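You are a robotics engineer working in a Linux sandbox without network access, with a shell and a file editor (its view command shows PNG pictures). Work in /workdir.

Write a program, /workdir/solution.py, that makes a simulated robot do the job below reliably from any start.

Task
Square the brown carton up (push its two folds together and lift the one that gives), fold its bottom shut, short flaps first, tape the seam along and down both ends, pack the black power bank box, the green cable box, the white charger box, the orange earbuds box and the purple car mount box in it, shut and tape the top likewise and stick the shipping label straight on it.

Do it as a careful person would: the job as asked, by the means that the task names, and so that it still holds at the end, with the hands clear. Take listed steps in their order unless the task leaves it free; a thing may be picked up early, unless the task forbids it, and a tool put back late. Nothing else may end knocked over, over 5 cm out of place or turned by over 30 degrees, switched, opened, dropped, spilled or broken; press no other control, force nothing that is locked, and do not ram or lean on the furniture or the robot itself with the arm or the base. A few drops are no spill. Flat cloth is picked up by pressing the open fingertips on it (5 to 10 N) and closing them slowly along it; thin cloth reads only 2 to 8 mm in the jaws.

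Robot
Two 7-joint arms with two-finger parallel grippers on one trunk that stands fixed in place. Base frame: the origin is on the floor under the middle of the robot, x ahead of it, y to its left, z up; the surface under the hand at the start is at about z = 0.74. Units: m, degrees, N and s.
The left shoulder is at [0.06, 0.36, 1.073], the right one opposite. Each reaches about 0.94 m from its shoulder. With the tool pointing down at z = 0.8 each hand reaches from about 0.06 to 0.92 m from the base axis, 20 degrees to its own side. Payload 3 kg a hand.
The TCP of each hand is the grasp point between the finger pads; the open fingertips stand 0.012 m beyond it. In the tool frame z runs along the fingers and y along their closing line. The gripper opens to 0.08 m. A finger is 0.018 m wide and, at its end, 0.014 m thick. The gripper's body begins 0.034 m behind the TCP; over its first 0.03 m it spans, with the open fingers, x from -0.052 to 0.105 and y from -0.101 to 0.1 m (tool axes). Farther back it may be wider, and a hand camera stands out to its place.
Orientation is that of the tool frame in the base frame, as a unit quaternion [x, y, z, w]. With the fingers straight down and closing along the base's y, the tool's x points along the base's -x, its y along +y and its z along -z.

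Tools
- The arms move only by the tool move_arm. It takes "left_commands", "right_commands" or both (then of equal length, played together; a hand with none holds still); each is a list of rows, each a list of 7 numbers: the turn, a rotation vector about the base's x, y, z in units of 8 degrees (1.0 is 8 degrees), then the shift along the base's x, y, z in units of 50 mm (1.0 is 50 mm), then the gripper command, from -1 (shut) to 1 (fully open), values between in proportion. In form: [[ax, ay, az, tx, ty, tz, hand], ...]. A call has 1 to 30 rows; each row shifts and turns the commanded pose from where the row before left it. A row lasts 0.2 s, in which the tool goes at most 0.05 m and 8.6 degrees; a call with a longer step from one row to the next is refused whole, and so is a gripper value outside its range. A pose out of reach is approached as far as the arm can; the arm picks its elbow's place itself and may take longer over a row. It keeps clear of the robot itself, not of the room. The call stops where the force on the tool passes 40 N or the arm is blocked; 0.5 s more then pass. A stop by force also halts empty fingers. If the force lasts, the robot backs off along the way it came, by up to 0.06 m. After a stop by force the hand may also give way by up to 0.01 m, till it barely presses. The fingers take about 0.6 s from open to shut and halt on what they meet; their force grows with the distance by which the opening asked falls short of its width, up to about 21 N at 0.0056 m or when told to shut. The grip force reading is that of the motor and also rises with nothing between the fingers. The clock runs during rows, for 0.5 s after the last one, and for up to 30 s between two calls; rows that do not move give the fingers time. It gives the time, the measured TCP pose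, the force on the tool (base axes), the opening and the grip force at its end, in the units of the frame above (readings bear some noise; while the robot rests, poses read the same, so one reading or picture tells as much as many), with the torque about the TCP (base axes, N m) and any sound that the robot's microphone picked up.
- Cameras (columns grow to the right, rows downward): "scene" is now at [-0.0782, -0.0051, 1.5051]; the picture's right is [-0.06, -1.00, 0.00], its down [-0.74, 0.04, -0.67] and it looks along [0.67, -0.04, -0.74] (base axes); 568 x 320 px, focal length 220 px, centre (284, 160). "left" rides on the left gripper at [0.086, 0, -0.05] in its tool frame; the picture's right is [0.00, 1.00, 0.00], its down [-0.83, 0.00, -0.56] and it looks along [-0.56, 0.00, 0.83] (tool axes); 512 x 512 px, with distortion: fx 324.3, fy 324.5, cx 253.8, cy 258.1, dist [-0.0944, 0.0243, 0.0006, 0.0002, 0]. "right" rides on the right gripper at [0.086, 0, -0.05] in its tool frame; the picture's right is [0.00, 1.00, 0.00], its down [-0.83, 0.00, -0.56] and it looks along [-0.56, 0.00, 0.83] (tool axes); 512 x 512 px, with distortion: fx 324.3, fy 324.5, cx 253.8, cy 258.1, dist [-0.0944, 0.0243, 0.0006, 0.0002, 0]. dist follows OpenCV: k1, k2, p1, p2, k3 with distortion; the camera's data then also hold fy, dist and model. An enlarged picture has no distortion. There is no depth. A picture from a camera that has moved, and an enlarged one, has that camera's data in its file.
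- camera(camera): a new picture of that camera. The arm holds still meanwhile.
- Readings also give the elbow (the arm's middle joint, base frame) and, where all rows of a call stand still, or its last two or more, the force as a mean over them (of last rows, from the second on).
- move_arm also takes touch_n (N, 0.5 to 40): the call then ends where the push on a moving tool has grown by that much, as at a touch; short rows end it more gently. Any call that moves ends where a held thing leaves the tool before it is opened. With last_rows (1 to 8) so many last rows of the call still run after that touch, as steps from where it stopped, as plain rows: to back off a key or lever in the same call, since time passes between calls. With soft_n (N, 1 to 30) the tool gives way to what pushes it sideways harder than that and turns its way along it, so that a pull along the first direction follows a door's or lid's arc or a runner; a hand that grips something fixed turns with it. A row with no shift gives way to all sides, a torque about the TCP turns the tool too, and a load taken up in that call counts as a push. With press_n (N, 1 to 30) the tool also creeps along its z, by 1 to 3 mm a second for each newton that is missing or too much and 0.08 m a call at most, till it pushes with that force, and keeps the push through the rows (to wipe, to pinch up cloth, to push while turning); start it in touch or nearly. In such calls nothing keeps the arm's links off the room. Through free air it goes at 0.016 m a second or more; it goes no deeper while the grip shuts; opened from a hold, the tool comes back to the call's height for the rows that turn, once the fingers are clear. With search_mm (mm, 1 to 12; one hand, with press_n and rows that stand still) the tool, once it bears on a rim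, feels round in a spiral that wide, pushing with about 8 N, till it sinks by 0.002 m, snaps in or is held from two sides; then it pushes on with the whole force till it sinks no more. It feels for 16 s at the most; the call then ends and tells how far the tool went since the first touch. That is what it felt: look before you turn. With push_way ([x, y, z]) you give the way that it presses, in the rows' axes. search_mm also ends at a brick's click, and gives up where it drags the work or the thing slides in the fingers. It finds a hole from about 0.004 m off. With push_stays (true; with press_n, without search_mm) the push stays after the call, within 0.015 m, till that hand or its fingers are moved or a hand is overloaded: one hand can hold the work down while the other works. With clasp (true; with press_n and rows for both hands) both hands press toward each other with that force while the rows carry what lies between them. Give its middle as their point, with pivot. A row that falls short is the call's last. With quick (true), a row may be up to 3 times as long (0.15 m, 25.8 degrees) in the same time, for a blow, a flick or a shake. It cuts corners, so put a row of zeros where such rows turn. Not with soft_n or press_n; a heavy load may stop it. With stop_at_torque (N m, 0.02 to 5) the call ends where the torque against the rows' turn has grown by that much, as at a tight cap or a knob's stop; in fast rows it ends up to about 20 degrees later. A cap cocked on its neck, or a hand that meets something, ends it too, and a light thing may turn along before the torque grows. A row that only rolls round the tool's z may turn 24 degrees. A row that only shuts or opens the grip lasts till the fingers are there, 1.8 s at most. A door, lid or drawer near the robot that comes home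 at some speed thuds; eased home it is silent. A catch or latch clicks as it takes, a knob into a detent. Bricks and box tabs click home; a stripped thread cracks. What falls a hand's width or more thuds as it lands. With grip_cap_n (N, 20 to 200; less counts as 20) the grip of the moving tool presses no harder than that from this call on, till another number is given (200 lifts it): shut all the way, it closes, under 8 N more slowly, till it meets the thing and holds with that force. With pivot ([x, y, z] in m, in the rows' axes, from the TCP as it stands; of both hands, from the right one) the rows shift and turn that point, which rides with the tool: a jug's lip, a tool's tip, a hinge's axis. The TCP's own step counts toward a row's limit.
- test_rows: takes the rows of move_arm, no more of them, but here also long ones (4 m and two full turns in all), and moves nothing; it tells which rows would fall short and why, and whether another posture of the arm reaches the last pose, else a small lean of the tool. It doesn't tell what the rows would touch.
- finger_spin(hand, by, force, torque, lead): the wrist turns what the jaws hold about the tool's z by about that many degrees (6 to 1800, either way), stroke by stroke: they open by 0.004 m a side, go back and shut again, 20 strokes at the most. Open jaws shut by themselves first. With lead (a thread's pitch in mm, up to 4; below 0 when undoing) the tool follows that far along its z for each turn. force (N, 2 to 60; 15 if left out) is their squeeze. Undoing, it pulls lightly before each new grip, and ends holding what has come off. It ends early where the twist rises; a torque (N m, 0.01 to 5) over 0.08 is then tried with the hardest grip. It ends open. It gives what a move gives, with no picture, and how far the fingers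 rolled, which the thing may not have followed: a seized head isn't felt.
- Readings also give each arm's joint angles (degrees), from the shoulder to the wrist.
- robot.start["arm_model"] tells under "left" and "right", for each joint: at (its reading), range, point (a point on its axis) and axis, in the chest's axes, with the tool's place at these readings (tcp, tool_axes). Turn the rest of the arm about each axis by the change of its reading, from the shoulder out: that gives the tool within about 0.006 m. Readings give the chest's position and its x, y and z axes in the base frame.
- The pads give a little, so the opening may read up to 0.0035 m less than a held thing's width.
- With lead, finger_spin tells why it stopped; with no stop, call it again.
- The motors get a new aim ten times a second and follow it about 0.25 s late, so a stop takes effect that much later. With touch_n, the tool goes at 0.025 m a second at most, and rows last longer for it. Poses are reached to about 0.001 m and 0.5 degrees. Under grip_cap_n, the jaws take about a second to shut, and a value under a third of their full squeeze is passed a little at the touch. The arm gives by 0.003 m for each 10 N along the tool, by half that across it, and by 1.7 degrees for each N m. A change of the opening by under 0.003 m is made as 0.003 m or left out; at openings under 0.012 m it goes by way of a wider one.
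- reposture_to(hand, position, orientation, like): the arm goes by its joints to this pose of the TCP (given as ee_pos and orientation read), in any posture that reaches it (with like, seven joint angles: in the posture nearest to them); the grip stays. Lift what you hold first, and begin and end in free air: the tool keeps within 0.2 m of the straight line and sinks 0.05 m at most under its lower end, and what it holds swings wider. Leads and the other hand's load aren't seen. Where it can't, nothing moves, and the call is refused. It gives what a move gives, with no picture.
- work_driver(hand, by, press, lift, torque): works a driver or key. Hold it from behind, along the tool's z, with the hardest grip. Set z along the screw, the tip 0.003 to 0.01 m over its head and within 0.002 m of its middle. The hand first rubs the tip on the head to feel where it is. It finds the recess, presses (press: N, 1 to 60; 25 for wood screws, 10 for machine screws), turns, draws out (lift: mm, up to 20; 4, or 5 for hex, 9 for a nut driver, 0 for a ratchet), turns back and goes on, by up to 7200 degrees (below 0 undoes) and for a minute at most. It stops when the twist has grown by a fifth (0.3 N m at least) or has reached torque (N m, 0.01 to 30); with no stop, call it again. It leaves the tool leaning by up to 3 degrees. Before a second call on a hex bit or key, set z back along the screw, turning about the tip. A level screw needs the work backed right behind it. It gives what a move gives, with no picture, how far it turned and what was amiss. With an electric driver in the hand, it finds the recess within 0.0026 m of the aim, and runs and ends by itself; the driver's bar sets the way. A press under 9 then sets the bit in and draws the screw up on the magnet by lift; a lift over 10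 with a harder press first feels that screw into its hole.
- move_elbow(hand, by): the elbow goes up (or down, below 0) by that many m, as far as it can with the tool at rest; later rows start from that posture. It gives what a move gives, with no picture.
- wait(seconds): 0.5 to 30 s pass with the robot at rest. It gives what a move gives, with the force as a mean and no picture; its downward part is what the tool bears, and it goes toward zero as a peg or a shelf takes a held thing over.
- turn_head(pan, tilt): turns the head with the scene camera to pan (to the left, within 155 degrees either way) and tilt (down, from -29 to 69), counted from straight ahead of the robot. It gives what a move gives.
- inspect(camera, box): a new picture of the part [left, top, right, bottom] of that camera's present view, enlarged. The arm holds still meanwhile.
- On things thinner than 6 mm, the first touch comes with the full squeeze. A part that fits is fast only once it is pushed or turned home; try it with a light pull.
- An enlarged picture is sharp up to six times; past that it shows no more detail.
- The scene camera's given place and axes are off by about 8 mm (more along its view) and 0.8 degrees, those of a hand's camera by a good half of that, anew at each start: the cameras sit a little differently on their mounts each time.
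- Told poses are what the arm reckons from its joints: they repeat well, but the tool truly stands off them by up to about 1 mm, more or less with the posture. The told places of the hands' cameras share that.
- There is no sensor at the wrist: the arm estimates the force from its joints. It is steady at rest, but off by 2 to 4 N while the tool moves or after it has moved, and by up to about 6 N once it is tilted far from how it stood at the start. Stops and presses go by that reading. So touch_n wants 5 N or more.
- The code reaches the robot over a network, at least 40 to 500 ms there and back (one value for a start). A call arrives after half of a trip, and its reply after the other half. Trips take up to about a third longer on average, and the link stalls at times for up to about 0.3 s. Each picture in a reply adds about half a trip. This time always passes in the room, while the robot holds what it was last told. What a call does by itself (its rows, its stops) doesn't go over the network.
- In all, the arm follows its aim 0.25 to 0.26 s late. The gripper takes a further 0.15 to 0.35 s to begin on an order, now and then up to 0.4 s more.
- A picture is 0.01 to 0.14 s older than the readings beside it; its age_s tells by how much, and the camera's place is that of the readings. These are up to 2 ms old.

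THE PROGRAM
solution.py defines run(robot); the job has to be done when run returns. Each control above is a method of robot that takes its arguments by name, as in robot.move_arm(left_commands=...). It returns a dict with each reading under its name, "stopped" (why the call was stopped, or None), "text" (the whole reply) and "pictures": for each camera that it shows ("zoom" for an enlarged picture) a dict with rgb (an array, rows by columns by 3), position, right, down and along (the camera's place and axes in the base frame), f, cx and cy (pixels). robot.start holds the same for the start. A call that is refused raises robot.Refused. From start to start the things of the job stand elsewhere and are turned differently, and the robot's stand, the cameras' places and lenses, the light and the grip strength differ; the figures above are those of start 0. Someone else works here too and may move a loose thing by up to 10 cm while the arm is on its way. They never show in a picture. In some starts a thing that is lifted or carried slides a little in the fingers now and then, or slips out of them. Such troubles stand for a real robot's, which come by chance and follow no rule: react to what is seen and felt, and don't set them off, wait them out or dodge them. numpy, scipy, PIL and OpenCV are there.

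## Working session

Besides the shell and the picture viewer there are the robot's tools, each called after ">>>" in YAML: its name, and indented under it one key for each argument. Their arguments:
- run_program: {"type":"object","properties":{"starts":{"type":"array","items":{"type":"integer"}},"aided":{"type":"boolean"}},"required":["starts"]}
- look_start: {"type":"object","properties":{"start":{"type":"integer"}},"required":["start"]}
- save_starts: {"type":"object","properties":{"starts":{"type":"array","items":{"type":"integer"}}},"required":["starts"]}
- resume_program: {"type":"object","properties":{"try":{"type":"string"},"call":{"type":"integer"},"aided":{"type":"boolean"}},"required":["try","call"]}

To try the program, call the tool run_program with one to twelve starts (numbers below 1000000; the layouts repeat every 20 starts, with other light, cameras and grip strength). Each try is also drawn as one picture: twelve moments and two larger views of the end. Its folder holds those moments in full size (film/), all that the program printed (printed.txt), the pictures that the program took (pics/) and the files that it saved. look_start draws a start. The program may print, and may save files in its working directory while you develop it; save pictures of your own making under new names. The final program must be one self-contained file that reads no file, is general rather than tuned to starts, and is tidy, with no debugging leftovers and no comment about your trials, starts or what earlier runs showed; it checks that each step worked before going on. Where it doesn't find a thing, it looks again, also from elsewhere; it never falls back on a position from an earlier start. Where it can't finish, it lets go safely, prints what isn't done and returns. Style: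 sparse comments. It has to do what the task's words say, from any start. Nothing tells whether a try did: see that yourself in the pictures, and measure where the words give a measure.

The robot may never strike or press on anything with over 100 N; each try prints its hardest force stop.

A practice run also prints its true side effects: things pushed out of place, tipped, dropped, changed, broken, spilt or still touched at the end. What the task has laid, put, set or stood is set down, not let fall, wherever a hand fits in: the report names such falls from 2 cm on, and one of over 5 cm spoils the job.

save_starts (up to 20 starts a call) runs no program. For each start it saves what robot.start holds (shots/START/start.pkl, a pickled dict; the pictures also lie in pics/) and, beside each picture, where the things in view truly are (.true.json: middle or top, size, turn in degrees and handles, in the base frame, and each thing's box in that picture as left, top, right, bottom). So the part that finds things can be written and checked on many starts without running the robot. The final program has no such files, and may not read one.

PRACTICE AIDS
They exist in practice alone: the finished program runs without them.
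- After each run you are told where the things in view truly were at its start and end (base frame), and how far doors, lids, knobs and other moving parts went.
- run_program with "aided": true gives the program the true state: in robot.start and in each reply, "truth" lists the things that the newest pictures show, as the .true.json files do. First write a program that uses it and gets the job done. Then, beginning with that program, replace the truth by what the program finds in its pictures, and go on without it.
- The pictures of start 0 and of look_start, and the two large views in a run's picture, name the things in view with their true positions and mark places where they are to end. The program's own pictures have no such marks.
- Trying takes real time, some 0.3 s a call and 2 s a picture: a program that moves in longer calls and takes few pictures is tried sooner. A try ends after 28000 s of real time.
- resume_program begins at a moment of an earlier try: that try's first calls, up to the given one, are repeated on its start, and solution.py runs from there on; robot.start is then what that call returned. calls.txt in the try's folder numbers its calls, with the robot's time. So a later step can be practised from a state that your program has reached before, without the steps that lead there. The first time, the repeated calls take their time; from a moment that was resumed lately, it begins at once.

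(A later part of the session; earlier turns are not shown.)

```bash
cd /workdir; sed -n 1,370p dev/p3_job.py
```

```text
from p2_vision import *

SKEW = -10  # the carton's turn while it is folded, packed and taped at its far end
PITCH = 27  # the lean of the hand that packs
# for each box: the hand's roll when it lets go, the height of what it is laid on, and how far under its top it is held
STOWAGE = dict(black=(22, 0.006, 0.003), green=(-18, 0.008, 0), white=(0, -0.003, 0.003), orange=(22, 0.028, 0.003), purple=(0, 0.03, 0.003))


def persist(step, recover, tries=3):
    for trial in range(tries):
        try:
            if trial:
                recover()
            return step()
        except Stuck as why:
            if trial == tries - 1:
                raise
            print(f'Trying again: {why}')


class Job(Eyes):
    def __init__(self, robot):
        super().__init__(robot)
        self.taken, self.mark = {}, np.zeros(6)

    def local(self, T, d):
        return shifted(T, self.K[:3, :3] @ d)

    def squeeze(self, across):
        return (self.load('left') - self.load('right')) @ across / 2

    def station(self, z):
        """Where the carton is worked on: clear of the leaflet, and with its far end in reach."""
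        return flat(min(self.edge + 0.12, 0.58) - 0.015 * (z < TABLE + 0.12), self.lane, z, SKEW)

    def step_back(self, *expected):
        self.withdraw(*HANDS)
        self.see_carton(*expected)

    def seize(self, h, thing, hold, opening, over):
        """Hovers over a thing, makes sure of its place and shuts the hand on it."""
        tried = pose()
        for trial in range(6):
            grasp, wrong = hold(thing.place), False
            self.go(**{h: shifted(grasp, 0.078 * Z)}, over=over, grip={h: opening})
            if close(hold(self.find(thing, h)), grasp, 0.03, 15) and close(self.cmd[h], grasp, 0.1, 15):
                grasp = hold(thing.place)
                self.one(h, shifted(grasp, 0.05 * Z), speed=0.1, rest=1)
                if self.feel(h, grasp, 9 + 2 * trial) > 0.007:
                    opening = max(opening - 0.01, thing.size[0] + 0.014)
                elif close(grasp, tried, 0.004, 3) or self.is_still_there(thing, h):
                    self.move(grip={h: 0}, rest=4, grip_cap_n=200)
                    if self.holds(h, thing.size[0]):
                        return grasp
                    wrong = self.gap(h) > 0.01
                    self.grip(**{h: opening}, rest=2)
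                self.one(h, shifted(grasp, 0.078 * Z), speed=0.1)
                tried = grasp
            if wrong:
                break
        raise Stuck(f'the hand does not get round the {thing.name}')

    def put_back(self, h):
        """Sets what a hand holds down where it was taken."""
        spot = self.taken.pop(h)
        self.feel(h, raised(self.cmd[h], 1.0), 20)
        self.go(**{h: shifted(spot, 0.04 * Z)}, over=1.0)
        self.feel(h, spot, 9)
        self.grip(**{h: self.gap(h) + 0.02}, rest=2)

    def let_go(self):
        for h in list(self.taken):
            with suppress(Stuck):
                self.put_back(h)
        for step in (self.return_gun, partial(self.park, 'right'), partial(self.withdraw, 'left')):
            with suppress(Stuck):
                step()

    # ---- squaring up

    def centre_blank(self):
        def press(s, C, z):
            return C @ pose([0, -0.075 + s * 0.12, z + 0.0235 - 0.0015 * s], aim(-Z, s * Y))

        goal = flat(self.edge + 0.13, self.bound - 0.148, TABLE, 0)
        self.go(*[press(s, self.blank.place, 0.1) for s in SIDES], over=0.95, grip=dict(left=0.04, right=0.04))
        for trial in range(5):
            C = self.see(self.blank, *HANDS, half=0.22)
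            if close(C, goal, 0.005 + 0.002 * trial, 2):
                return
            self.pairs(press, (C, 0.1), (C, 0.012), speed=0.15, free=True)
            self.pairs(press, (C, -0.003), speed=0.04, rest=2)
            self.pairs(press, *[(between(C, goal, t), -0.003) for t in (0.25, 0.5, 0.75, 1)], speed=0.06, rest=1)
            self.pairs(press, (goal, 0.1), free=True)
            self.blank.place = goal
        raise Stuck('the flat carton does not slide to a free place')

    def open_blank(self):
        self.centre_blank()
        C, tight = self.blank.place, -0.001

        def folds(s, opened, rolled, slid=0, out=0, up=0):
            """A finger's side on one of the two folds, while the tube opens and rolls over its right fold."""
            if s > 0:
                p = [0, 0.218 * cosd(rolled), 0.218 * sind(rolled) + 0.004]
                tilt, deep = max(0, opened - rolled - 37), 0.0095
            else:
                p = [0, -0.149 * cosd(opened - rolled), 0.149 * sind(opened - rolled) + 0.003]
                tilt = np.interp(opened, [10, 30], [-6, 0]) + max(0, rolled - 35)
                deep = np.interp(opened, [14, 45], [0.0115, 0.006])
            p = np.add(p, [-0.01, -0.108 + 0.127 * slid + s * (out + tight * (opened < 65)), up])
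            return C @ pose(p, turn(X, -s * tilt) @ aim(-Z, s * Y)) @ pose([0.009, 0, -deep])

        self.pairs(folds, (0, 0, 0, 0.01, 0.07), (0, 0, 0, 0.01, 0.012), speed=0.15, free=True)
        self.pairs(folds, (0, 0, 0, 0.01), (0, 0), speed=0.03, rest=2)
        while (lack := 8.5 - self.squeeze(C[:3, 1])) > 1.2 and tight > -0.006:
            tight -= min(lack / 2700, 0.002)
            self.pairs(folds, (0, 0), speed=0.03, rest=2)
        self.pairs(folds, (8, 8), (14, 11), (22, 13), speed=0.04, rest=2)
        for step in ((30, 15), (38, 17), (45, 19), (53, 22), (60, 24)):
            if self.squeeze(C[:3, 1]) < 4:
                raise Stuck('the fingers slid off the folds')
            self.pairs(folds, step, speed=0.02, rest=2)
        self.pairs(folds, (70, 27), (80, 30), (90, 34), (98, 38, 0.1), (106, 43, 0.2), (114, 48, 0.3), (122, 53, 0.4),
                   (130, 57, 0.5), (134, 60, 0.5), speed=0.065, rest=20)
        self.pairs(folds, (125, 63, 0.6), (115, 67, 0.7), (105, 71, 0.85), (96, 74, 1), (88, 76, 1), speed=0.07, rest=1)
        self.move(shifted(self.cmd['left'], 0.05 * Y), shifted(self.cmd['right'], -0.03 * Y), speed=0.04)
        self.move(shifted(self.cmd['left'], [0, 0.04, 0.02]), shifted(self.cmd['right'], [0, -0.01, 0.14]), free=True)
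        return self.see_tube(C @ pose([0, -0.061, END]))

    @staticmethod
    def clasp(s, frame, grasp, out):
        """A hand whose fingertips meet a long wall."""
        x, z, roll, pitch = grasp
        return frame @ pose([x, s * (SIDE + out), z], turn(Y, roll) @ turn(X, s * pitch) @ aim(-s * Y, Z)) @ TIP

    def tumble(self, begin, end, grasp, reach, lift):
        """Clasps the carton and turns it a quarter round its short axis, top away from the robot."""
        def way(t):
            T = between(begin, end, t)
            T[2, 3] = TABLE + reach[0] * cosd(90 * t) + reach[1] * sind(90 * t) + lift
            return T @ pose(R=turn(Y, 90 * t))

        self.pairs(self.clasp, (begin, grasp, 0.022), speed=0.1, free=True)
        self.pairs(self.clasp, (begin, grasp, 0.004), speed=0.05)
        for out in (-0.005, -0.007, -0.009):
            self.pairs(self.clasp, (begin, grasp, out), speed=0.02, rest=2)
            if self.squeeze(begin[:3, 1]) > 6:
                break
        else:
            raise Stuck('the carton is not between the hands')
        final = end @ pose(R=turn(Y, 90))
        self.pairs(self.clasp, *[(way(t), grasp, out) for t in np.linspace(0, 1, 13)], speed=0.1, rest=1)
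        self.pairs(self.clasp, (final, grasp, out), speed=0.03, rest=2)
        self.pairs(self.clasp, (final, grasp, 0.035), speed=0.04, free=True)

    def leave_folds(self):
        for h, s in zip(HANDS, SIDES):
            self.feel(h, shifted(self.tcp(h), s * 0.02 * Y), 20)
        self.withdraw(*HANDS)

    def square_up(self):
        tube, grasp = persist(self.open_blank, self.leave_folds), (-0.005, 0.045, -90, 0)
        near = [self.clasp(1, tube, grasp, 0.11), self.clasp(-1, tube, grasp, 0.03)]
        self.move(*[[shifted(T, 0.05 * Z), T] for T in near], grip=dict(left=0.06, right=0.06))
        end = self.station(TABLE + 0.127)
        self.tumble(tube, end, grasp, (END, 0.127), 0.015)
        self.K, self.flaps = end @ pose(0.05 * Z), [0, 0, 0, 0]
        self.see_carton()

    # ---- folding

    def fold_shorts(self):
        def hand(s, x, z):
            lean = about(np.array([-s * (x - 0.047), 0, z]), Y, -7 if s > 0 else 2)
            return self.K @ lean @ pose([-s * x, 0, z], aim(-Z, s * Y)) @ TIP

        self.go(*[hand(s, 0.142, 0.103) for s in SIDES], over=self.K[2, 3] + 0.143, grip=dict(left=0, right=0))
        self.pairs(hand, (0.142, 0.06), (0.131, 0.06), speed=0.1)
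        for gap in (0.03, 0.055, 0.08):
            self.grip(left=gap, right=gap)
        self.pairs(hand, (0.121, 0.044), (0.116, 0.029), (0.116, 0.009), (0.12, 0.001), (0.127, -0.004), (0.127, -0.018),
                   speed=0.06, rest=12)
        self.pairs(hand, (0.127, 0.1))
        self.move(*[self.local(self.cmd[h], [s * 0.06, s * 0.17, 0.02]) for h, s in zip(HANDS, SIDES)], free=True)
        self.see_carton(*self.flaps[:2], 64, 64)
        if min(self.flaps[2:]) < 45:
            raise Stuck('a short flap stays up')

    def fold_longs(self):
        """Ends with the left hand holding both long flaps down."""
        def tips(z):
            return self.K @ pose([0, 0.04, z], aim(-Z, Y)) @ TIP

        def right(a, lift=0, r=0.0725):
            off = np.interp(a, [35, 50, 60, 70, 80, 90], [0, 0.002, 0.0036, 0.006, 0.007, 0.003])
            tilt = np.interp(a, [0, 35, 50, 60, 70, 80, 90], [12, 34, 38, 42, 45, 48, 50])
            p = [0.085, r * sind(a) - off * cosd(a) - HINGE, r * cosd(a) + off * sind(a) + lift]
            return self.K @ pose(p, aim([0, sind(tilt), -cosd(tilt)], -Y)) @ TIP

        def left(a, lift=0):
            r = np.interp(a, [50, 90], [0.0725, 0.077])
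            return self.K @ pose([-0.07, HINGE - r * sind(a), r * cosd(a) + lift], DOWN) @ TIP

        rest = self.flaps[1] - 1
        self.go(self.local(tips(0.12), 0.13 * Y), self.local(right(rest, 0.05), -0.1 * Y), grip=dict(left=0.08, right=0))
        if rest < 30:
            # the short flaps have to be held level while the first long one passes over their edges
            self.move(tips(0.1), right(rest, 0.03), free=True)
            self.move([tips(0.04), tips(-0.007)], speed=0.08, rest=2)
            self.move(right=[right(a) for a in np.linspace(rest, 35, 9)], speed=0.04, rest=1)
            self.move([tips(0.01), self.local(tips(0.1), [-0.04, 0.003, 0]), self.local(tips(0.1), [-0.06, 0.12, 0.01])])
        else:
            self.move(right=right(rest, 0.03), free=True)
        self.move(right=[right(a) for a in np.linspace(max(rest, 40), 90, 11)] + [right(90, r=0.066)], speed=0.05, rest=1)
        self.go(self.local(left(self.flaps[0], 0.035), 0.1 * Y), grip=dict(left=0))
        self.move(left(self.flaps[0], 0.035), free=True)
        self.see_carton(self.flaps[0], 90, 90, 90)
        rest = self.flaps[0]
        self.move([left(rest, 0.015)] + [left(a) for a in np.linspace(rest, 84, 13)] + [left(90, 0.002)], speed=0.045, rest=1)
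        self.grip(left=0.02, rest=2)
        self.cmd['left'] = self.tcp('left')
        self.bear('left', left(90, 0.001), -Z, 10)
        self.move(right=[self.local(self.cmd['right'], d) for d in ([0, -0.02, 0.03], [0, -0.15, 0.09])], speed=0.15, free=True)
        self.see_carton(90, 90)
        if min(self.flaps[:2]) < 75:
            raise Stuck('a long flap stays up')

    def shut_longs(self):
        persist(self.fold_longs, partial(self.step_back, 55, 55))

    def shut_bottom(self):
        persist(self.fold_shorts, self.step_back)
        self.shut_longs()

    def shut_top(self):
        persist(self.fold_shorts, self.step_back)
        persist(self.unsplay, self.step_back)
        self.shut_longs()

    # ---- taping

    def rolling(self, x, z, lean, twist=0, frame=None, droop=None):
        """The TCP for a roller at x, z, a handle that leans toward +x, and a gun that has twisted so far in the jaws."""
        R = np.column_stack([-Z, X, -Y]) @ turn(Z, -lean)
        G = (self.K if frame is None else frame) @ pose([x, 0, z], R) @ pose(-ROLLER)
        return G @ about(self.held, Z, -twist) @ self.in_hand(droop)

    def carry(self, goal):
        """Brings the gun to a pose, low over the table."""
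        gun = pieces_of([solid for sag in (0, 20) for solid in gun_model(inv(self.in_hand(self.droop + sag)))])
        body = pieces_of([block(pose(), (-0.05, 0.03), (-0.103, 0.103), (-0.11, -0.034)), disc(pose(), 0, 0, 0.035, (-0.28, -0.2))])
        way = [shifted(T, Z * max(0, TABLE + 0.02 - at(T, gun)[..., 2].min(), TABLE + 0.095 - at(T, body)[..., 2].min()))
               for T in self.swing('right', goal, 0)[1:-1]]
        self.move(right=way, free=True, grip_cap_n=200)

    def on_gun(self, G, roll, droop):
        return G @ pose(self.held, turn(X, roll) @ self.in_hand(droop)[:3, :3])

    def room(self, T, *others):
        """How far the right hand at T stays from what stands round it."""
        hand = pieces_of(hand_model(T, 0.055) + [block(T, (-0.052, 0.11), (-0.02, 0.02), (-0.085, -0.044))])
        carton, feeder = slab(self.K, (2 * SIDE, 2 * END, 0.2)), slab(self.label.place @ pose(0.026 * X), (0.118, 0.12, 0.08))
        leaflet = block(pose([self.edge + 0.42, 0, TABLE], turn(Y, 15)), (0, 0.1), (-0.5, 0.5), (0, 0.28))
        things = [carton, feeder, leaflet, *hand_model(self.tcp('left'), self.gap('left')), *others]
        return min(clearance(hand, things), hand[..., 2].min() - TABLE)

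    def roomiest(self, poses, *others):
        """The first of these poses that the right hand reaches with room to spare, else the one with the most room."""
        ranked = sorted(poses, key=lambda T: -min(self.room(T, *others), 0.004))
        return next(filter(self.arms['right'].reaches, ranked[:15]), ranked[0])

    def hold_gun(self, G):
        """The grasp for taping; where the gun lies badly for that, any that gets round its handle."""
        usual, roll = self.on_gun(G, -10, -9), Gun.roll(G)
        if not roll and self.room(usual) > -0.005 and self.arms['right'].reaches(usual):
            return usual
        ways = product((-0.033, -0.058, -0.08, -0.1, -0.12)[bool(roll):], (0, 0.01), (0, 20, -25), (0, -12, 12), (0, 180))
        return self.roomiest([G @ pose([u, -0.0165, 0], turn(X, -roll)) @ pose(up * Z, turn(X, lean) @ turn(Y, -droop) @ turn(Z, side) @ DOWN)
                              for u, up, droop, lean, side in ways], *fallen_gun_model(G)[1:])

    def right_gun(self, G, grasp):
        """Carries a gun that lies badly to its place, tips it toward its proper side and lets it go."""
        roll, home = Gun.roll(G), self.gun.home
        ways = product(np.arange(0.005, 0.17, 0.015), (0, 35, -35, 80, -80), (80, -80) if abs(roll) > 90 else (0.4 * roll,))
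        spot = self.roomiest([home @ pose(up * Z, turn(Z, swerve) @ turn(X, tip)) @ inv(G) @ grasp for up, swerve, tip in ways])
        with suppress(Stuck):
            self.move(right=[raised(grasp, 0.98), pose([*spot[:2, 3], 0.98], grasp[:3, :3])], speed=0.1)
            self.go(right=raised(spot, 0.98))
        self.feel('right', shifted(self.cmd['right'], (spot - self.cmd['right'])[2, 3] * Z), 12)
        self.gun.place = home
        self.grip(right=0.07, rest=4)
        self.feel('right', self.cmd['right'] @ pose(-0.06 * Z), 20)
        self.park('right')

    def lift_gun(self):
        self.held, self.droop = np.array([-0.033, -0.0165, 0.001]), -9
        for _ in range(4):
            grasp, G = self.seize('right', self.gun, self.hold_gun, 0.055, 0.95), self.gun.place
            if close(grasp, self.on_gun(G, -10, -9), 0.001, 1):
                self.move(right=shifted(self.on_gun(G, 0, -9), 0.08 * Z), speed=0.06, rest=1)
                if not close(G, self.gun.home, 0.12, 40):
                    self.go(right=shifted(self.on_gun(self.gun.home, 0, -9), 0.1 * Z), over=1.0)
                return
            self.right_gun(G, grasp)
            self.find(self.gun, 'right')
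        raise Stuck('the tape gun cannot be picked up')

    def take_gun(self):
        self.park('right')
        self.lift_gun()
        spot = flat(np.clip(self.gun.home[0, 3], 0.52, 0.6), self.gun.home[1, 3] - 0.02, TABLE, -45)

        def stand(z, droop):
            return self.rolling(0, 0, -10, frame=spot @ pose(z * Z, turn(X, -22)), droop=droop)

        self.carry(stand(0.06, 0))
        self.see_held_gun()
        for _ in range(3):
            if self.droop < -4:
                break
            # the gun sags in the jaws: stand it on its roller and turn the hand back
            self.move(right=stand(0.032, self.droop), speed=0.1, free=True)
            self.bear('right', stand(0.018, self.droop), -Z, 8)
            pressed = self.cmd['right'] @ inv(stand(0, self.droop))
            self.move(right=pressed @ stand(0, -8), spin=25, rest=2, grip_cap_n=22)
            self.move(right=stand(0.06, -8), speed=0.06, free=True, grip_cap_n=200)
            self.droop = -9
            self.see_held_gun()
        self.carry(self.local(self.rolling(END + 0.026, -0.04, 45), -0.14 * Y))
        self.see_held_gun()
        if self.held[0] < -0.053:
            raise Stuck('the tape gun has slid in the jaws')

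    def return_gun(self):
        if not self.holds('right', 0.022):
            return self.withdraw('right')
        spot = raised(shifted(self.on_gun(self.gun.home, -5, 0), 0.005 * Z), TABLE + 0.039)
        if at(inv(self.K), self.cmd['right'][:3, 3])[1] > -0.1:
            self.feel('right', self.local(self.cmd['right'], 0.015 * turn(Y, self.mark[2]) @ Z), 25)
            self.move(right=raised(self.cmd['right'], self.K[2, 3] + 0.22), grip_cap_n=200)
            self.move(right=self.local(self.cmd['right'], [0.1 * (self.mark[0] < 0), -0.15, 0.03]))
        self.carry(shifted(spot, 0.08 * Z))
        self.move(right=shifted(spot, 0.04 * Z), speed=0.1, rest=1)
        self.feel('right', spot, 15)
        self.gun.place = self.gun.home
        self.grip(right=0.05, rest=3)
        self.move(right=shifted(spot, 0.1 * Z), speed=0.1, free=True)

    def stow_gun(self):
        """Sees to it that the gun lies where it was, also after it has slipped from the hand."""
        for _ in range(4):
            with suppress(Stuck):
                self.return_gun()
                if close(self.find(self.gun, 'right'), self.gun.home, 0.02, 12):
                    return self.park('right')
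                self.lift_gun()
        print('The tape gun is not back in its place.')
        self.park('right')

    def track(self, *marks, speed=0.035):
        """Leads the roller through marks: x and z on the carton, its normal there, lean, twist and clearance."""
        way = []
        for mark in marks:
            a, b = self.mark, np.r_[mark, [0] * (6 - len(mark))]
            n = int(max(abs(b - a)[2] / 15, abs(b - a)[3] / 5)) + 1
            for x, z, normal, lean, twist, clear in np.linspace(a, b, n + 1)[1:]:
                way.append(self.rolling(x + (0.01 + clear) * sind(normal), z + (0.01 + clear) * cosd(normal), lean, twist))
            self.mark = b
        self.move(right=way, speed=speed, spin=26, rest=2)
```

```bash
cd /workdir; sed -n 370,733p dev/p3_job.py
```

```text
        self.move(right=way, speed=speed, spin=26, rest=2)
        return self.heard

    def twist(self):
        return max(0, self.gap('right') - self.slack) / 0.00031

    def hear_tape(self, heard, part):
        """Tape rips off the roll, except where some lies already."""
        if 'rip' not in heard and part not in self.laid:
            raise Stuck(f'no tape comes off on the {part}')
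        self.laid.add(part)

    def tape_far_end(self):
        self.mark = np.array([END, -0.058, 90, 45, 0, 0.016])
        start = self.rolling(END + 0.026, -0.058, 45)
        self.move(right=[raised(start, self.cmd['right'][2, 3]), start], speed=0.12, free=True, grip_cap_n=22)
        self.slack = self.gap('right')
        for twist in np.arange(2, 9):
            self.track((END, -0.058, 90, 45, twist))
            if self.twist() > 1:
                break
        for _ in range(3):
            twist += 1.5
            if self.track((END, -0.04, 90, 45, twist)).strip().endswith('rip'):
                break
            self.track((END, -0.058, 90, 45, twist + 1))
        self.hear_tape(self.heard + self.track((END, TOP, 90, 40, twist + 2.5)), 'far wall')
        self.track((END, TOP, 90, 35, twist + 2.5, 0.002), (END, TOP, 30, 25, 2, 0.012), (END - 0.007, TOP, 0, 25, 0, 0.014))
        self.settle('right')
        self.see_held_gun()
        twist = self.twist()
        self.track((END - 0.007, TOP, 0, 25, twist, 0.012), (END - 0.007, TOP, 0, 25, twist, -0.002))
        heard = self.track((END - 0.025, TOP, 0, 25, -2, -0.001)) + self.track((0.03, TOP, 0, 22, -3.5))
        self.track((0.03, TOP, 0, 22, -3.5, 0.004), (0.036, TOP, 0, 20, 0, 0.012))
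        self.hear_tape(heard, 'flaps')

    def press_seam(self, x=-0.07):
        hold = self.K @ pose([x, 0, 0], DOWN) @ TIP
        self.go(shifted(hold, 0.014 * Z))
        self.move(grip=dict(left=0.06), rest=2, free=True)
        self.bear('left', hold, -Z, 12)

    def slide(self, goal, *hands):
        """Drags the carton by the left hand's press on it."""
        way = [between(self.K, goal, t) @ inv(self.K) for t in (0.33, 0.67, 1)]
        self.move(**{h: [T @ self.cmd[h] for T in way] for h in hands}, speed=0.06, rest=2)
        self.K = goal

    def side_press(self, z):
        return self.K @ pose([0, 0.06, z + 0.005], aim([0, -sind(25), -cosd(25)], Y)) @ TIP

    def make_room(self):
        """Slides the half-taped carton away from the trunk and moves the left hand off the seam."""
        self.press_seam()
        self.slide(flat(min(0.62, self.edge + 0.275), min(0.07, self.bound - 0.12), self.K[2, 3], 0), *HANDS)
        self.move([shifted(self.cmd['left'], 0.04 * Z), self.local(self.cmd['left'], [0, 0.13, 0.04])])
        self.go(self.local(self.side_press(0.04), [-0.03, 0.07, 0]), grip=dict(left=0.07))
        self.see_carton()
        self.move(self.side_press(0.015), speed=0.12, free=True)
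        self.bear('left', self.side_press(0), -Z, 14)
        self.settle('right')
        self.see_held_gun()

    def tape_near_end(self):
        self.track((0.05, TOP, 0, 22, 0, 0.012), (0.05, TOP, 0, 22, -2.5))
        self.track((-0.095, TOP, 0, 25, -4))
        self.track((-END, TOP, 0, 22, -4.3), (-END, TOP, -45, 8, -5.3), (-END, TOP, -90, -8, -6.3))
        heard = self.track((-END, -0.005, -90, -22, -7), (-END, -0.012, -90, -38, -7.7))
        heard += self.track((-END, -0.022, -90, -60, -8.7), (-END, -0.032, -90, -66, -9.7))
        if 'rip' not in heard:
            # the tape has lost the wall at the corner: roll it on again
            self.track((-END, -0.032, -90, -76, -11), (-END, -0.012, -90, -76, -11.5))
            self.track((-END, -0.032, -90, -72, -12))
        self.track((-END, -0.06, -90, -62, -12))
        for lean in (-52, -47, -43, -39, -35):
            if 'snap' in self.track((-END, -0.06, -90, lean, -12)):
                break
        self.move(right=[self.rolling(-0.15, -0.055, -40, -6), self.rolling(-0.15, 0.04, -35, -6)], speed=0.1, free=True, grip_cap_n=200)
        self.mark[2] = 0

    def begin_seam(self):
        if not close(self.K, self.station(self.K[2, 3]), 0.03, 8):
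            self.slide(self.station(self.K[2, 3]), 'left')
            self.see_carton()
        self.take_gun()
        self.tape_far_end()

    def start_over(self):
        self.return_gun()
        self.park('right')
        self.see_carton()
        if self.load('left')[2] < 4 or abs(at(inv(self.K), self.tcp('left')[:3, 3])[1]) > 0.012:
            self.step_back(55, 55)
            self.shut_longs()

    def fetch_back(self):
        """Drags the shut carton to the station by its far half, since a pull at the near end would tip it."""
        for _ in range(3):
            if not close(self.K, self.station(self.K[2, 3]), 0.012, 4):
                self.press_seam(0.05)
                self.slide(self.station(self.K[2, 3]), 'left')
                self.move(shifted(self.cmd['left'], 0.04 * Z))
                self.see_carton()
        self.press_seam()

    def seal(self):
        """Tapes the seam that the left hand holds shut; does it over if the tape does not show all along."""
        self.laid = set()
        for trial in range(3):
            persist(self.begin_seam, self.start_over, 7)
            try:
                self.make_room()
                self.tape_near_end()
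            except Stuck as why:
                print(f'Taping was cut short: {why}')
            self.stow_gun()
            self.withdraw('left')
            shut, spots = self.see_tape()
            if all(spots):
                return
            if trial < 2:
                (self.fetch_back if shut else self.shut_longs)()
        raise Stuck('the tape does not lie all along the seam')

    # ---- packing

    def flip(self):
        def stand_on_end():
            begin, grasp = self.K @ pose(-0.05 * Z), (-0.06, 0.008, -20, 0)
            self.go(*[self.clasp(s, begin, grasp, 0.05) for s in SIDES], over=1.0, grip=dict(left=0.06, right=0.06))
            self.tumble(begin, middle, grasp, (0.127, END), 0.012)

        if not close(self.gun.place, self.gun.home, 0.12, 181):
            raise Stuck('the tape gun lies in the way')
        middle, end = flat(self.edge + 0.2, self.lane, TABLE + END, 0), self.station(TABLE + 0.0525)
        persist(stand_on_end, self.step_back)
        self.pairs(self.clasp, *[(middle, (-0.06 * t, 0.06 - 0.01 * t, 70 - 160 * t, 8 * t), 0.035) for t in np.linspace(0, 1, 5)])
        self.tumble(middle, end, (-0.06, 0.05, -90, 8), (END, 0.0525), 0.012)
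        self.move(*[self.local(self.cmd[h], [0, s * 0.03, 0.15]) for h, s in zip(HANDS, SIDES)], free=True)
        self.K, self.flaps = end @ pose(0.0505 * Z), [0, 0, 0, 0]
        self.see_carton()
        persist(self.splay, partial(self.step_back, -20, -20))

    def splay(self):
        def hand(s, a, lift=0):
            r, tilt = 0.062, np.interp(a, [-18, 0, 40], [17, 10, 0])
            p = [0, s * (0.068 + r * sind(a) - 0.002 * cosd(a)), r * cosd(a) + 0.002 * sind(a) + lift]
            return self.K @ pose(p, turn(X, -s * tilt) @ aim(-Z, s * Y)) @ TIP

        self.go(*[hand(s, -18, 0.045) for s in SIDES], over=0.98, grip=dict(left=0.06, right=0.06))
        self.pairs(hand, (-18,), speed=0.1)
        self.pairs(hand, *[(a,) for a in range(-10, 71, 10)], speed=0.05, rest=5)
        self.pairs(hand, (35, 0.01), (30, 0.07), speed=0.1)
        self.park(*HANDS)
        self.see_carton(-34, -34)
        if max(self.flaps[:2]) > -22:
            raise Stuck('a long flap stays in the way')

    def in_carton(self, roll, z):
        return self.K @ pose([0.064 * sind(roll), 0.018, z - 0.095], turn(Y, -roll) @ turn(X, PITCH) @ aim(-Z, Y))

    def bring_home(self, box, size):
        """Takes a box wherever the fingers fit in and sets it down where it stood at first."""
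        B, z = box.place, self.mat.z + size[2]
        others = [slab(other.place, other.size) for other in self.boxes[self.boxes.index(box) + 1:]] + [slab(self.K, (0.24, 0.24, 0.1))]
        ways = [(B @ flat(0, 0, -0.002, yaw) @ pose(along * size[1 - k] * X, DOWN), size[k] + 0.012) for along in (0, 0.3, -0.3)
                for k, yaw in ((0, 0), (0, 180), (1, 90), (1, -90)) if size[k] < 0.066 and sind(yaw_of(B) + yaw + 135) >= 0]
        grasp, opening = max(ways, key=lambda way: min(clearance(pieces_of(hand_model(*way)), others), 0.005))
        self.go(shifted(grasp, 0.04 * Z), over=0.985, grip=dict(left=opening))
        if self.feel('left', grasp, 9) < 0.01:
            self.grip(left=0, rest=4)
            ends = [flat(*box.home[:2, 3], z, yaw_of(box.home) + yaw) for yaw in (0, 180)]
            box.place = min(ends, key=lambda T: apart(T @ inv(B) @ grasp, pose(R=turn(Z, -45) @ DOWN))[1])
            spot = box.place @ inv(B) @ grasp
            self.go(shifted(spot, 0.03 * Z), over=0.985)
            self.feel('left', spot, 9)
            self.grip(left=opening, rest=2)

    def sort_out(self, box):
        """Frees a box that lies hemmed in, and pushes one over that has landed on a narrow side."""
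        scan = self.scan('left', box.place[:3, 3])
        B, score, stance = max(((*stance.within(*scan), stance) for stance in [box, *box.tipped()]), key=lambda f: f[1])
        if not close(box.take(B, score), flat(*box.home[:2, 3], B[2, 3], yaw_of(B)), 0.015, 1):
            self.bring_home(box, stance.size)
        if stance is not box:
            B = box.place
            top, way = pose(B[:3, 3], aim(-Z, Y)) @ TIP, B[:3, 1] * np.sign(B[:3, 1] @ (B - self.mat.place)[:3, 3])
            self.move(raised(self.cmd['left'], 0.9))
            self.go(shifted(top, 0.03 * Z - 0.04 * way), grip=dict(left=0))
            self.move([shifted(top, k * way - 0.007 * Z) for k in (-0.04, 0.01)], speed=0.04)
            box.place = shifted(B, way * stance.size[2] * 0.8 - Z * (stance.size[2] - box.size[2]))
        self.move(raised(self.cmd['left'], 0.985), free=True)

    def fetch(self, box):
        far = 1 if box.place[0, 3] > 0.6 else -1

        def hold(B):
            B = B @ flat(0, 0, -STOWAGE[box.colour][2], 180 * (B[0, 0] < 0))
            ways = [B @ pose(R=turn(Y, -s * PITCH) @ aim(-Z, s * X)) for s in (far, -far)]
            return next(filter(self.arms['left'].reaches, ways), ways[0])

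        def take():
            self.go(raised(hold(box.place), 0.985), over=0.985, grip=dict(left=0.08))
            return self.seize('left', box, hold, 0.08, 0)

        self.taken['left'] = grasp = persist(take, partial(self.sort_out, box))
        self.move(shifted(grasp, 0.03 * Z), speed=0.08)
        self.go(self.local(self.in_carton(0, 0.25), 0.2 * Y), over=0.985)
        self.straighten('left', 25)

    def stow(self, box):
        (width, _, height), (roll, level, deep), known = box.size, STOWAGE[box.colour], (self.K, self.flaps)
        self.move(self.in_carton(0, 0.23), free=True)
        with suppress(Stuck):
            self.see_carton(hands=['left'])
        if close(known[0], self.K, 0.007, 3):
            self.K, self.flaps = known  # the box in the hand makes this look the rougher one
        if not self.holds('left', width):
            raise Stuck(f'the {box.name} has left the hand')
        z = level + (height - deep) * cosd(roll) + width / 2 * abs(sind(roll))
        self.move([self.in_carton(0, 0.23), self.in_carton(0, z + 0.045)], speed=0.12)
        self.move([self.in_carton(roll * k, z + 0.045 - 0.025 * k) for k in (0.33, 0.67, 1)], speed=0.05, spin=25, rest=1)
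        if self.feel('left', self.in_carton(roll, z), 7) > 0.016:
            raise Stuck(f'something is in the way of the {box.name}')
        self.grip(left=0.08 if roll else width + 0.012, rest=1)
        self.taken.clear()
        if roll:
            self.move([self.in_carton(roll * k, level + height + 0.033) for k in (1, 0.5, 0)], speed=0.06, spin=25)
            self.push_aside(box)
        else:
            self.move(self.in_carton(0, 0.23), speed=0.15, free=True)

    def push_aside(self, box):
        """The hand's body keeps it from the end walls, so opening jaws push a box there."""
        roll, level, _ = STOWAGE[box.colour]
        back, low = -np.sign(roll) * 10, level + 0.03 if level > 0.02 else 0.027
        self.grip(left=0)
        self.move([self.in_carton(back, level + box.size[2] + 0.025), self.in_carton(back, low), self.in_carton(0, low)], speed=0.05)
        for gap in (0.022, 0.044, 0.066):
            self.grip(left=gap)
        self.move(self.in_carton(0, 0.23), grip=dict(left=0.05), speed=0.15, free=True)

    def regrip(self, box):
        """Takes up a box that has slipped into the middle of the carton; one that lies off the middle is pushed on."""
        (width, _, height), (roll, level, _) = box.size, STOWAGE[box.colour]
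        top = height + (0.031 if level > 0.02 else -0.003)
        self.move(self.in_carton(0, top + 0.04), grip=dict(left=0.08 if roll else width + 0.016), speed=0.12, free=True)
        if self.feel('left', self.in_carton(0, top), 7) < 0.007:
            self.grip(left=0, rest=4)
            if not self.holds('left', width):
                self.grip(left=self.gap('left') + 0.008, rest=2)
        self.move(self.in_carton(0, top + 0.04), speed=0.06)
        if roll and not self.holds('left', width):
            self.push_aside(box)

    def pack(self, box):
        for _ in range(6):
            try:
                if not self.holds('left', box.size[0]):
                    self.fetch(box)
                self.stow(box)
                if self.sees_inside(box):
                    return
            except Stuck as why:
                print(f'Packing was cut short: {why}')
                if self.after_mishap(box):
                    return
        raise Stuck(f'the {box.name} is not in the carton')

    def after_mishap(self, box):
        """Gets ready for another go at a box; tells if it has got into the carton all the same."""
        self.feel('left', raised(self.cmd['left'], 0.985), 30)
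        if self.holds('left', box.size[0]):
            self.go(self.local(self.in_carton(0, 0.25), 0.2 * Y))
            self.see_carton()
            return False
        self.taken.clear()
        self.go(self.in_carton(0, 0.23), over=0.985, grip=dict(left=0.05))
        if not self.sees_inside(box):
            return False
        with suppress(Stuck):
            self.regrip(box)
        self.move(raised(self.cmd['left'], self.in_carton(0, 0.23)[2, 3]), speed=0.15, free=True)
        return not self.holds('left', box.size[0])

    def unsplay(self):
        def hand(s, y, z):
            return self.K @ pose([0, s * y, z], turn(X, -s * 10) @ aim(-Z, s * Y)) @ TIP

        self.go(*[hand(s, 0.15, 0.1) for s in SIDES], over=0.98, grip=dict(left=0.06, right=0.06))
        self.pairs(hand, (0.15, 0.048), (0.135, 0.048), speed=0.1)
        self.pairs(hand, (0.088, 0.05), (0.079, 0.05), speed=0.04, rest=5)
        self.pairs(hand, (0.12, 0.05), (0.13, 0.12), speed=0.1, free=True)
        self.see_carton(-7, -7)

    # ---- labelling

    @staticmethod
    def pinch(frame, y, z, pitch):
        return frame @ pose([-0.05, y, z], aim([0, cosd(pitch), -sind(pitch)], -X))

    def take_label(self):
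        self.move(right=pose([0.45, -0.5, 1.1], DOWN), grip=dict(right=0.04))
        L = self.see(self.label, 'right', half=0.12)
        self.repose('right', self.pinch(L, -0.08, 0.12, 35), [-40, 20, 0, 120, 35, 90, -70])
        self.move(right=self.pinch(L, -0.08, 0.001, 35), free=True)
        L = self.see(self.label, 'right', half=0.12)
        self.move(right=[self.pinch(L, -0.08, 0.001, 35), self.pinch(L, -0.031, 0.001, 35), self.pinch(L, -0.031, 0.011, 31)],
                  speed=0.04, rest=1)
        self.move(grip=dict(right=0), rest=3, grip_cap_n=22)
        self.taken['right'] = self.cmd['right']
        self.move(right=self.pinch(L, -0.031, 0.06, 25), speed=0.04)
        self.move(right=self.pinch(L, -0.031, 0.14, 6), speed=0.1, rest=1)

    def stick_label(self):
        S = self.K @ pose([0, -0.036, TOP])

        def thumb(x, z):
            return S @ pose([x, 0, z], DOWN) @ TIP

        def offer():
            self.take_label()
            self.move(right=[self.pinch(S, -0.06, 0.11, 6), self.pinch(S, -0.031, 0.05, 6)], free=True)
            self.go(thumb(0.04, 0.11), over=0.98, grip=dict(left=0.04))
            return S @ inv(self.see_held_label(S))

        F = persist(offer, self.let_go)
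        self.move(right=[self.pinch(F, -0.031, 0.05, 6), self.pinch(F, -0.031, 0.025, 6)], speed=0.03, rest=1)
        self.move(thumb(0.04, 0.012), speed=0.1)
        self.bear('left', thumb(0.04, 0), -Z, 8)
        down = at(inv(S), self.cmd['left'][:3, 3])[2] - 0.012
        self.taken.clear()
        self.move(right=self.pinch(F, -0.031, 0.031, 6), grip=dict(right=0.012), speed=0.01, rest=2)
        self.move(right=self.pinch(F, -0.065, 0.031, 6), speed=0.03, rest=1)
        self.move(right=self.pinch(F, -0.17, 0.1, 10))
        for gap, spots in ((0.04, (0.046, 0.023, 0, -0.023, -0.046)), (0.012, (-0.046, -0.015, 0.015, 0.046))):
            self.move(shifted(self.cmd['left'], 0.012 * Z), speed=0.06)
            self.grip(left=gap)
            for x in spots:
                self.move([thumb(x, 0.01), thumb(x, down)], speed=0.05, rest=2)
                self.move(thumb(x, 0.01), speed=0.06)
        self.move(thumb(0.03, 0.16), grip=dict(left=0.08), free=True)
        self.see_stuck_label(S)
        self.park(*HANDS)

    def steps(self):
        return [('finding the things', self.survey), ('squaring the carton up', self.square_up),
                ('folding its bottom shut', self.shut_bottom), ('taping its bottom', self.seal), ('turning it upright', self.flip),
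                *[(f'packing the {box.name}', partial(self.pack, box)) for box in self.boxes],
                ('folding its top shut', self.shut_top), ('taping its top', self.seal), ('sticking the label on', self.stick_label)]


def run(robot):
    job = Job(robot)
    steps = job.steps()
    while steps:
        try:
            steps[0][1]()
        except (Stuck, ValueError, cv2.error) as why:
            job.let_go()
            print(f'Stopped: {why}. Not done: {", ".join(what for what, _ in steps)}.')
            return
        steps.pop(0)
    print('The carton is packed, taped and labelled.')
```

```bash
cd /workdir; cat tmp/seam.py; cat tmp/d94.py; cat tmp/rp.py; ls runs | tail -30; ls runs/095_start163 | head
```

```text
import re,glob,sys
for f in sorted(sum([glob.glob(f'/workdir/runs/{p}_start*/log.txt') for p in sys.argv[1:]],[])):
    L=open(f).read().split('\n'); N=''
    for i,l in enumerate(L):
        if l.startswith('===== tape_far_end'):
            j=i+1
            while j<len(L) and not L[j].startswith('=====') : j+=1
            seg=L[i+1:j]; k=[n for n,s in enumerate(seg) if s.startswith('   held')]
            if not k: print(f[14:26],'short'); continue
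            pre=[s for s in L[max(0,i-4):i] if s.startswith('   held')]
            o=f[14:26].replace('_start','.')+' '+(pre[-1][7:].replace(', ',',') if pre else '')+' >'+seg[k[0]][7:].replace(', ',',').split('true')[0]
            rest=seg[k[0]+1:]
            for a,b in zip(rest,rest[1:]):
                if b.strip().startswith('mark'):
                    F=re.search(r'F\[(.*?)\]',a).group(1).split(','); e=re.search(r'e\[(.*?)\]',a).group(1).split(',')
                    m=re.search(r'tw([\d.]+) (.*)',b); o+=f" | {float(F[0]):.0f},{float(F[2]):.0f} t{m.group(1)} {m.group(2).count('rip')}{'S' if 'snap' in m.group(2) else ''}"
            print(o)
import sys; sys.path.insert(0,'/workdir/dev')
from data import *
def at_call(run,lo,hi,tag='*'):
    out=[]
    for f in sorted(glob.glob(f'/workdir/runs/{run}/rec_*_{tag}.pkl'),key=lambda f:int(f.split('rec_')[1].split('_')[0])):
        n=int(f.split('rec_')[1].split('_')[0])
        if lo<=n<=hi: out.append(dict(pickle.load(open(f,'rb')),n=n))
    return out
def pics(run,lo,hi,cams='lrs'):
    return [lab(p['rgb'],f"{run[-3:]} {r['n']} {p['cam'][0]}") for r in at_call(run,lo,hi) for p in r['pics'] if p['cam'][0] in cams]
if __name__=='__main__':
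    ims=[]
    for a in sys.argv[4:]:
        s,lo,hi,*c=a.split(':'); ims+=pics(s if '_' in s else '094_start'+s,int(lo),int(hi),*c)
    print(len(ims)); sheet(ims,sys.argv[1],int(sys.argv[2]),int(sys.argv[3]))
"""views from a run's pics folder (no dev records)"""
import sys,json; sys.path.insert(0,'/workdir/dev')
from data import *
from PIL import Image
def listing(run): return sorted(((int(os.path.basename(f).split('_')[0]),os.path.basename(f)[:-4].split('_')[1],f) for f in glob.glob(f'/workdir/runs/{run}/pics/*.png')))
def view(item,fix=None):
    n,k,f=item; cam='scene' if k=='zoom' else k; j=json.load(open(f[:-4]+'.json')); j['rgb']=np.array(Image.open(f).convert('RGB'))
    v=View(cam,j,np.zeros(6) if fix is None else fix[cam]); v.n=n; return v
def fix_run(run):
    f=f'/workdir/tmp/fix_{run}.pkl'
    if not os.path.exists(f): pickle.dump(calibrate([view(i) for i in listing(run) if i[0]>0][:15]),open(f,'wb'))
    return pickle.load(open(f,'rb'))
def tape_looks(run):
    """(three parked views [+ wide], far-end view) for each tape check"""
    L=listing(run); fix=fix_run(run)
    for i in range(20,len(L)):
        if L[i][1]=='left' and (i+1==len(L) or L[i+1][0]-L[i][0]>1):
            j=i-4 if L[i-2][1]=='zoom' else i-3
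            if [x[1] for x in L[j:j+3]]==['left','right','zoom']:
                far=view(L[i],fix)
                if far.pose[0,2]<-.2: yield [view(x,fix) for x in L[j:i]],far
def carton_of(views,far):
    best=None
    # the far-end look is at a known place over the carton
    cam=pose([0.086,0,-0.05],np.array([[0,1,0],[-.83,0,-.56],[-.56,0,.83]]).T)
    K=far.told@inv(cam)@inv(pose([0.095,0.12,0.08],aim(-Z,X+0.7*Y)))
    return flat(*K[:3,3],yaw_of(K))
def face(v,K,kind):
    s=0.001
    if kind=='top':
        x,y=np.meshgrid(np.arange(.125,-.125,-s*1.5),np.arange(.06,-.06,-s),indexing='ij'); P=np.dstack([x,y,0*x+.003])
    else:
        z,y=np.meshgrid(np.arange(.005,-.075,-s),np.arange(.06,-.06,-s),indexing='ij'); P=np.dstack([0*z+(END if kind=='far' else -END),y,z])
    return show(v.sample(v.pixels(at(K,P))))
if __name__=='__main__':
    ims=[]
    for run in sys.argv[2:]:
        for vs,far in tape_looks(run):
            K=carton_of(vs,far); im=np.vstack([face(far,K,'far')[::-1],face(vs[2],K,'top'),face(vs[2],K,'near')])
            ims.append(lab(np.clip(im*(200/np.percentile(im,97)),0,255).astype(np.uint8),run[-3:]+('B' if K[2,3]>.88 else 'T')))
    print(len(ims)); sheet(ims,sys.argv[1],12,420)
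093_start132
093_start133
093_start134
093_start137
093_start138
093_start139
094_start140
094_start141
094_start142
094_start143
094_start144
094_start145
094_start146
094_start147
094_start148
094_start149
094_start150
094_start151
095_start152
095_start153
095_start154
095_start155
095_start156
095_start157
095_start158
095_start159
095_start160
095_start161
095_start162
095_start163
calls.txt
film
film.png
pics
printed.txt
solution.py
```

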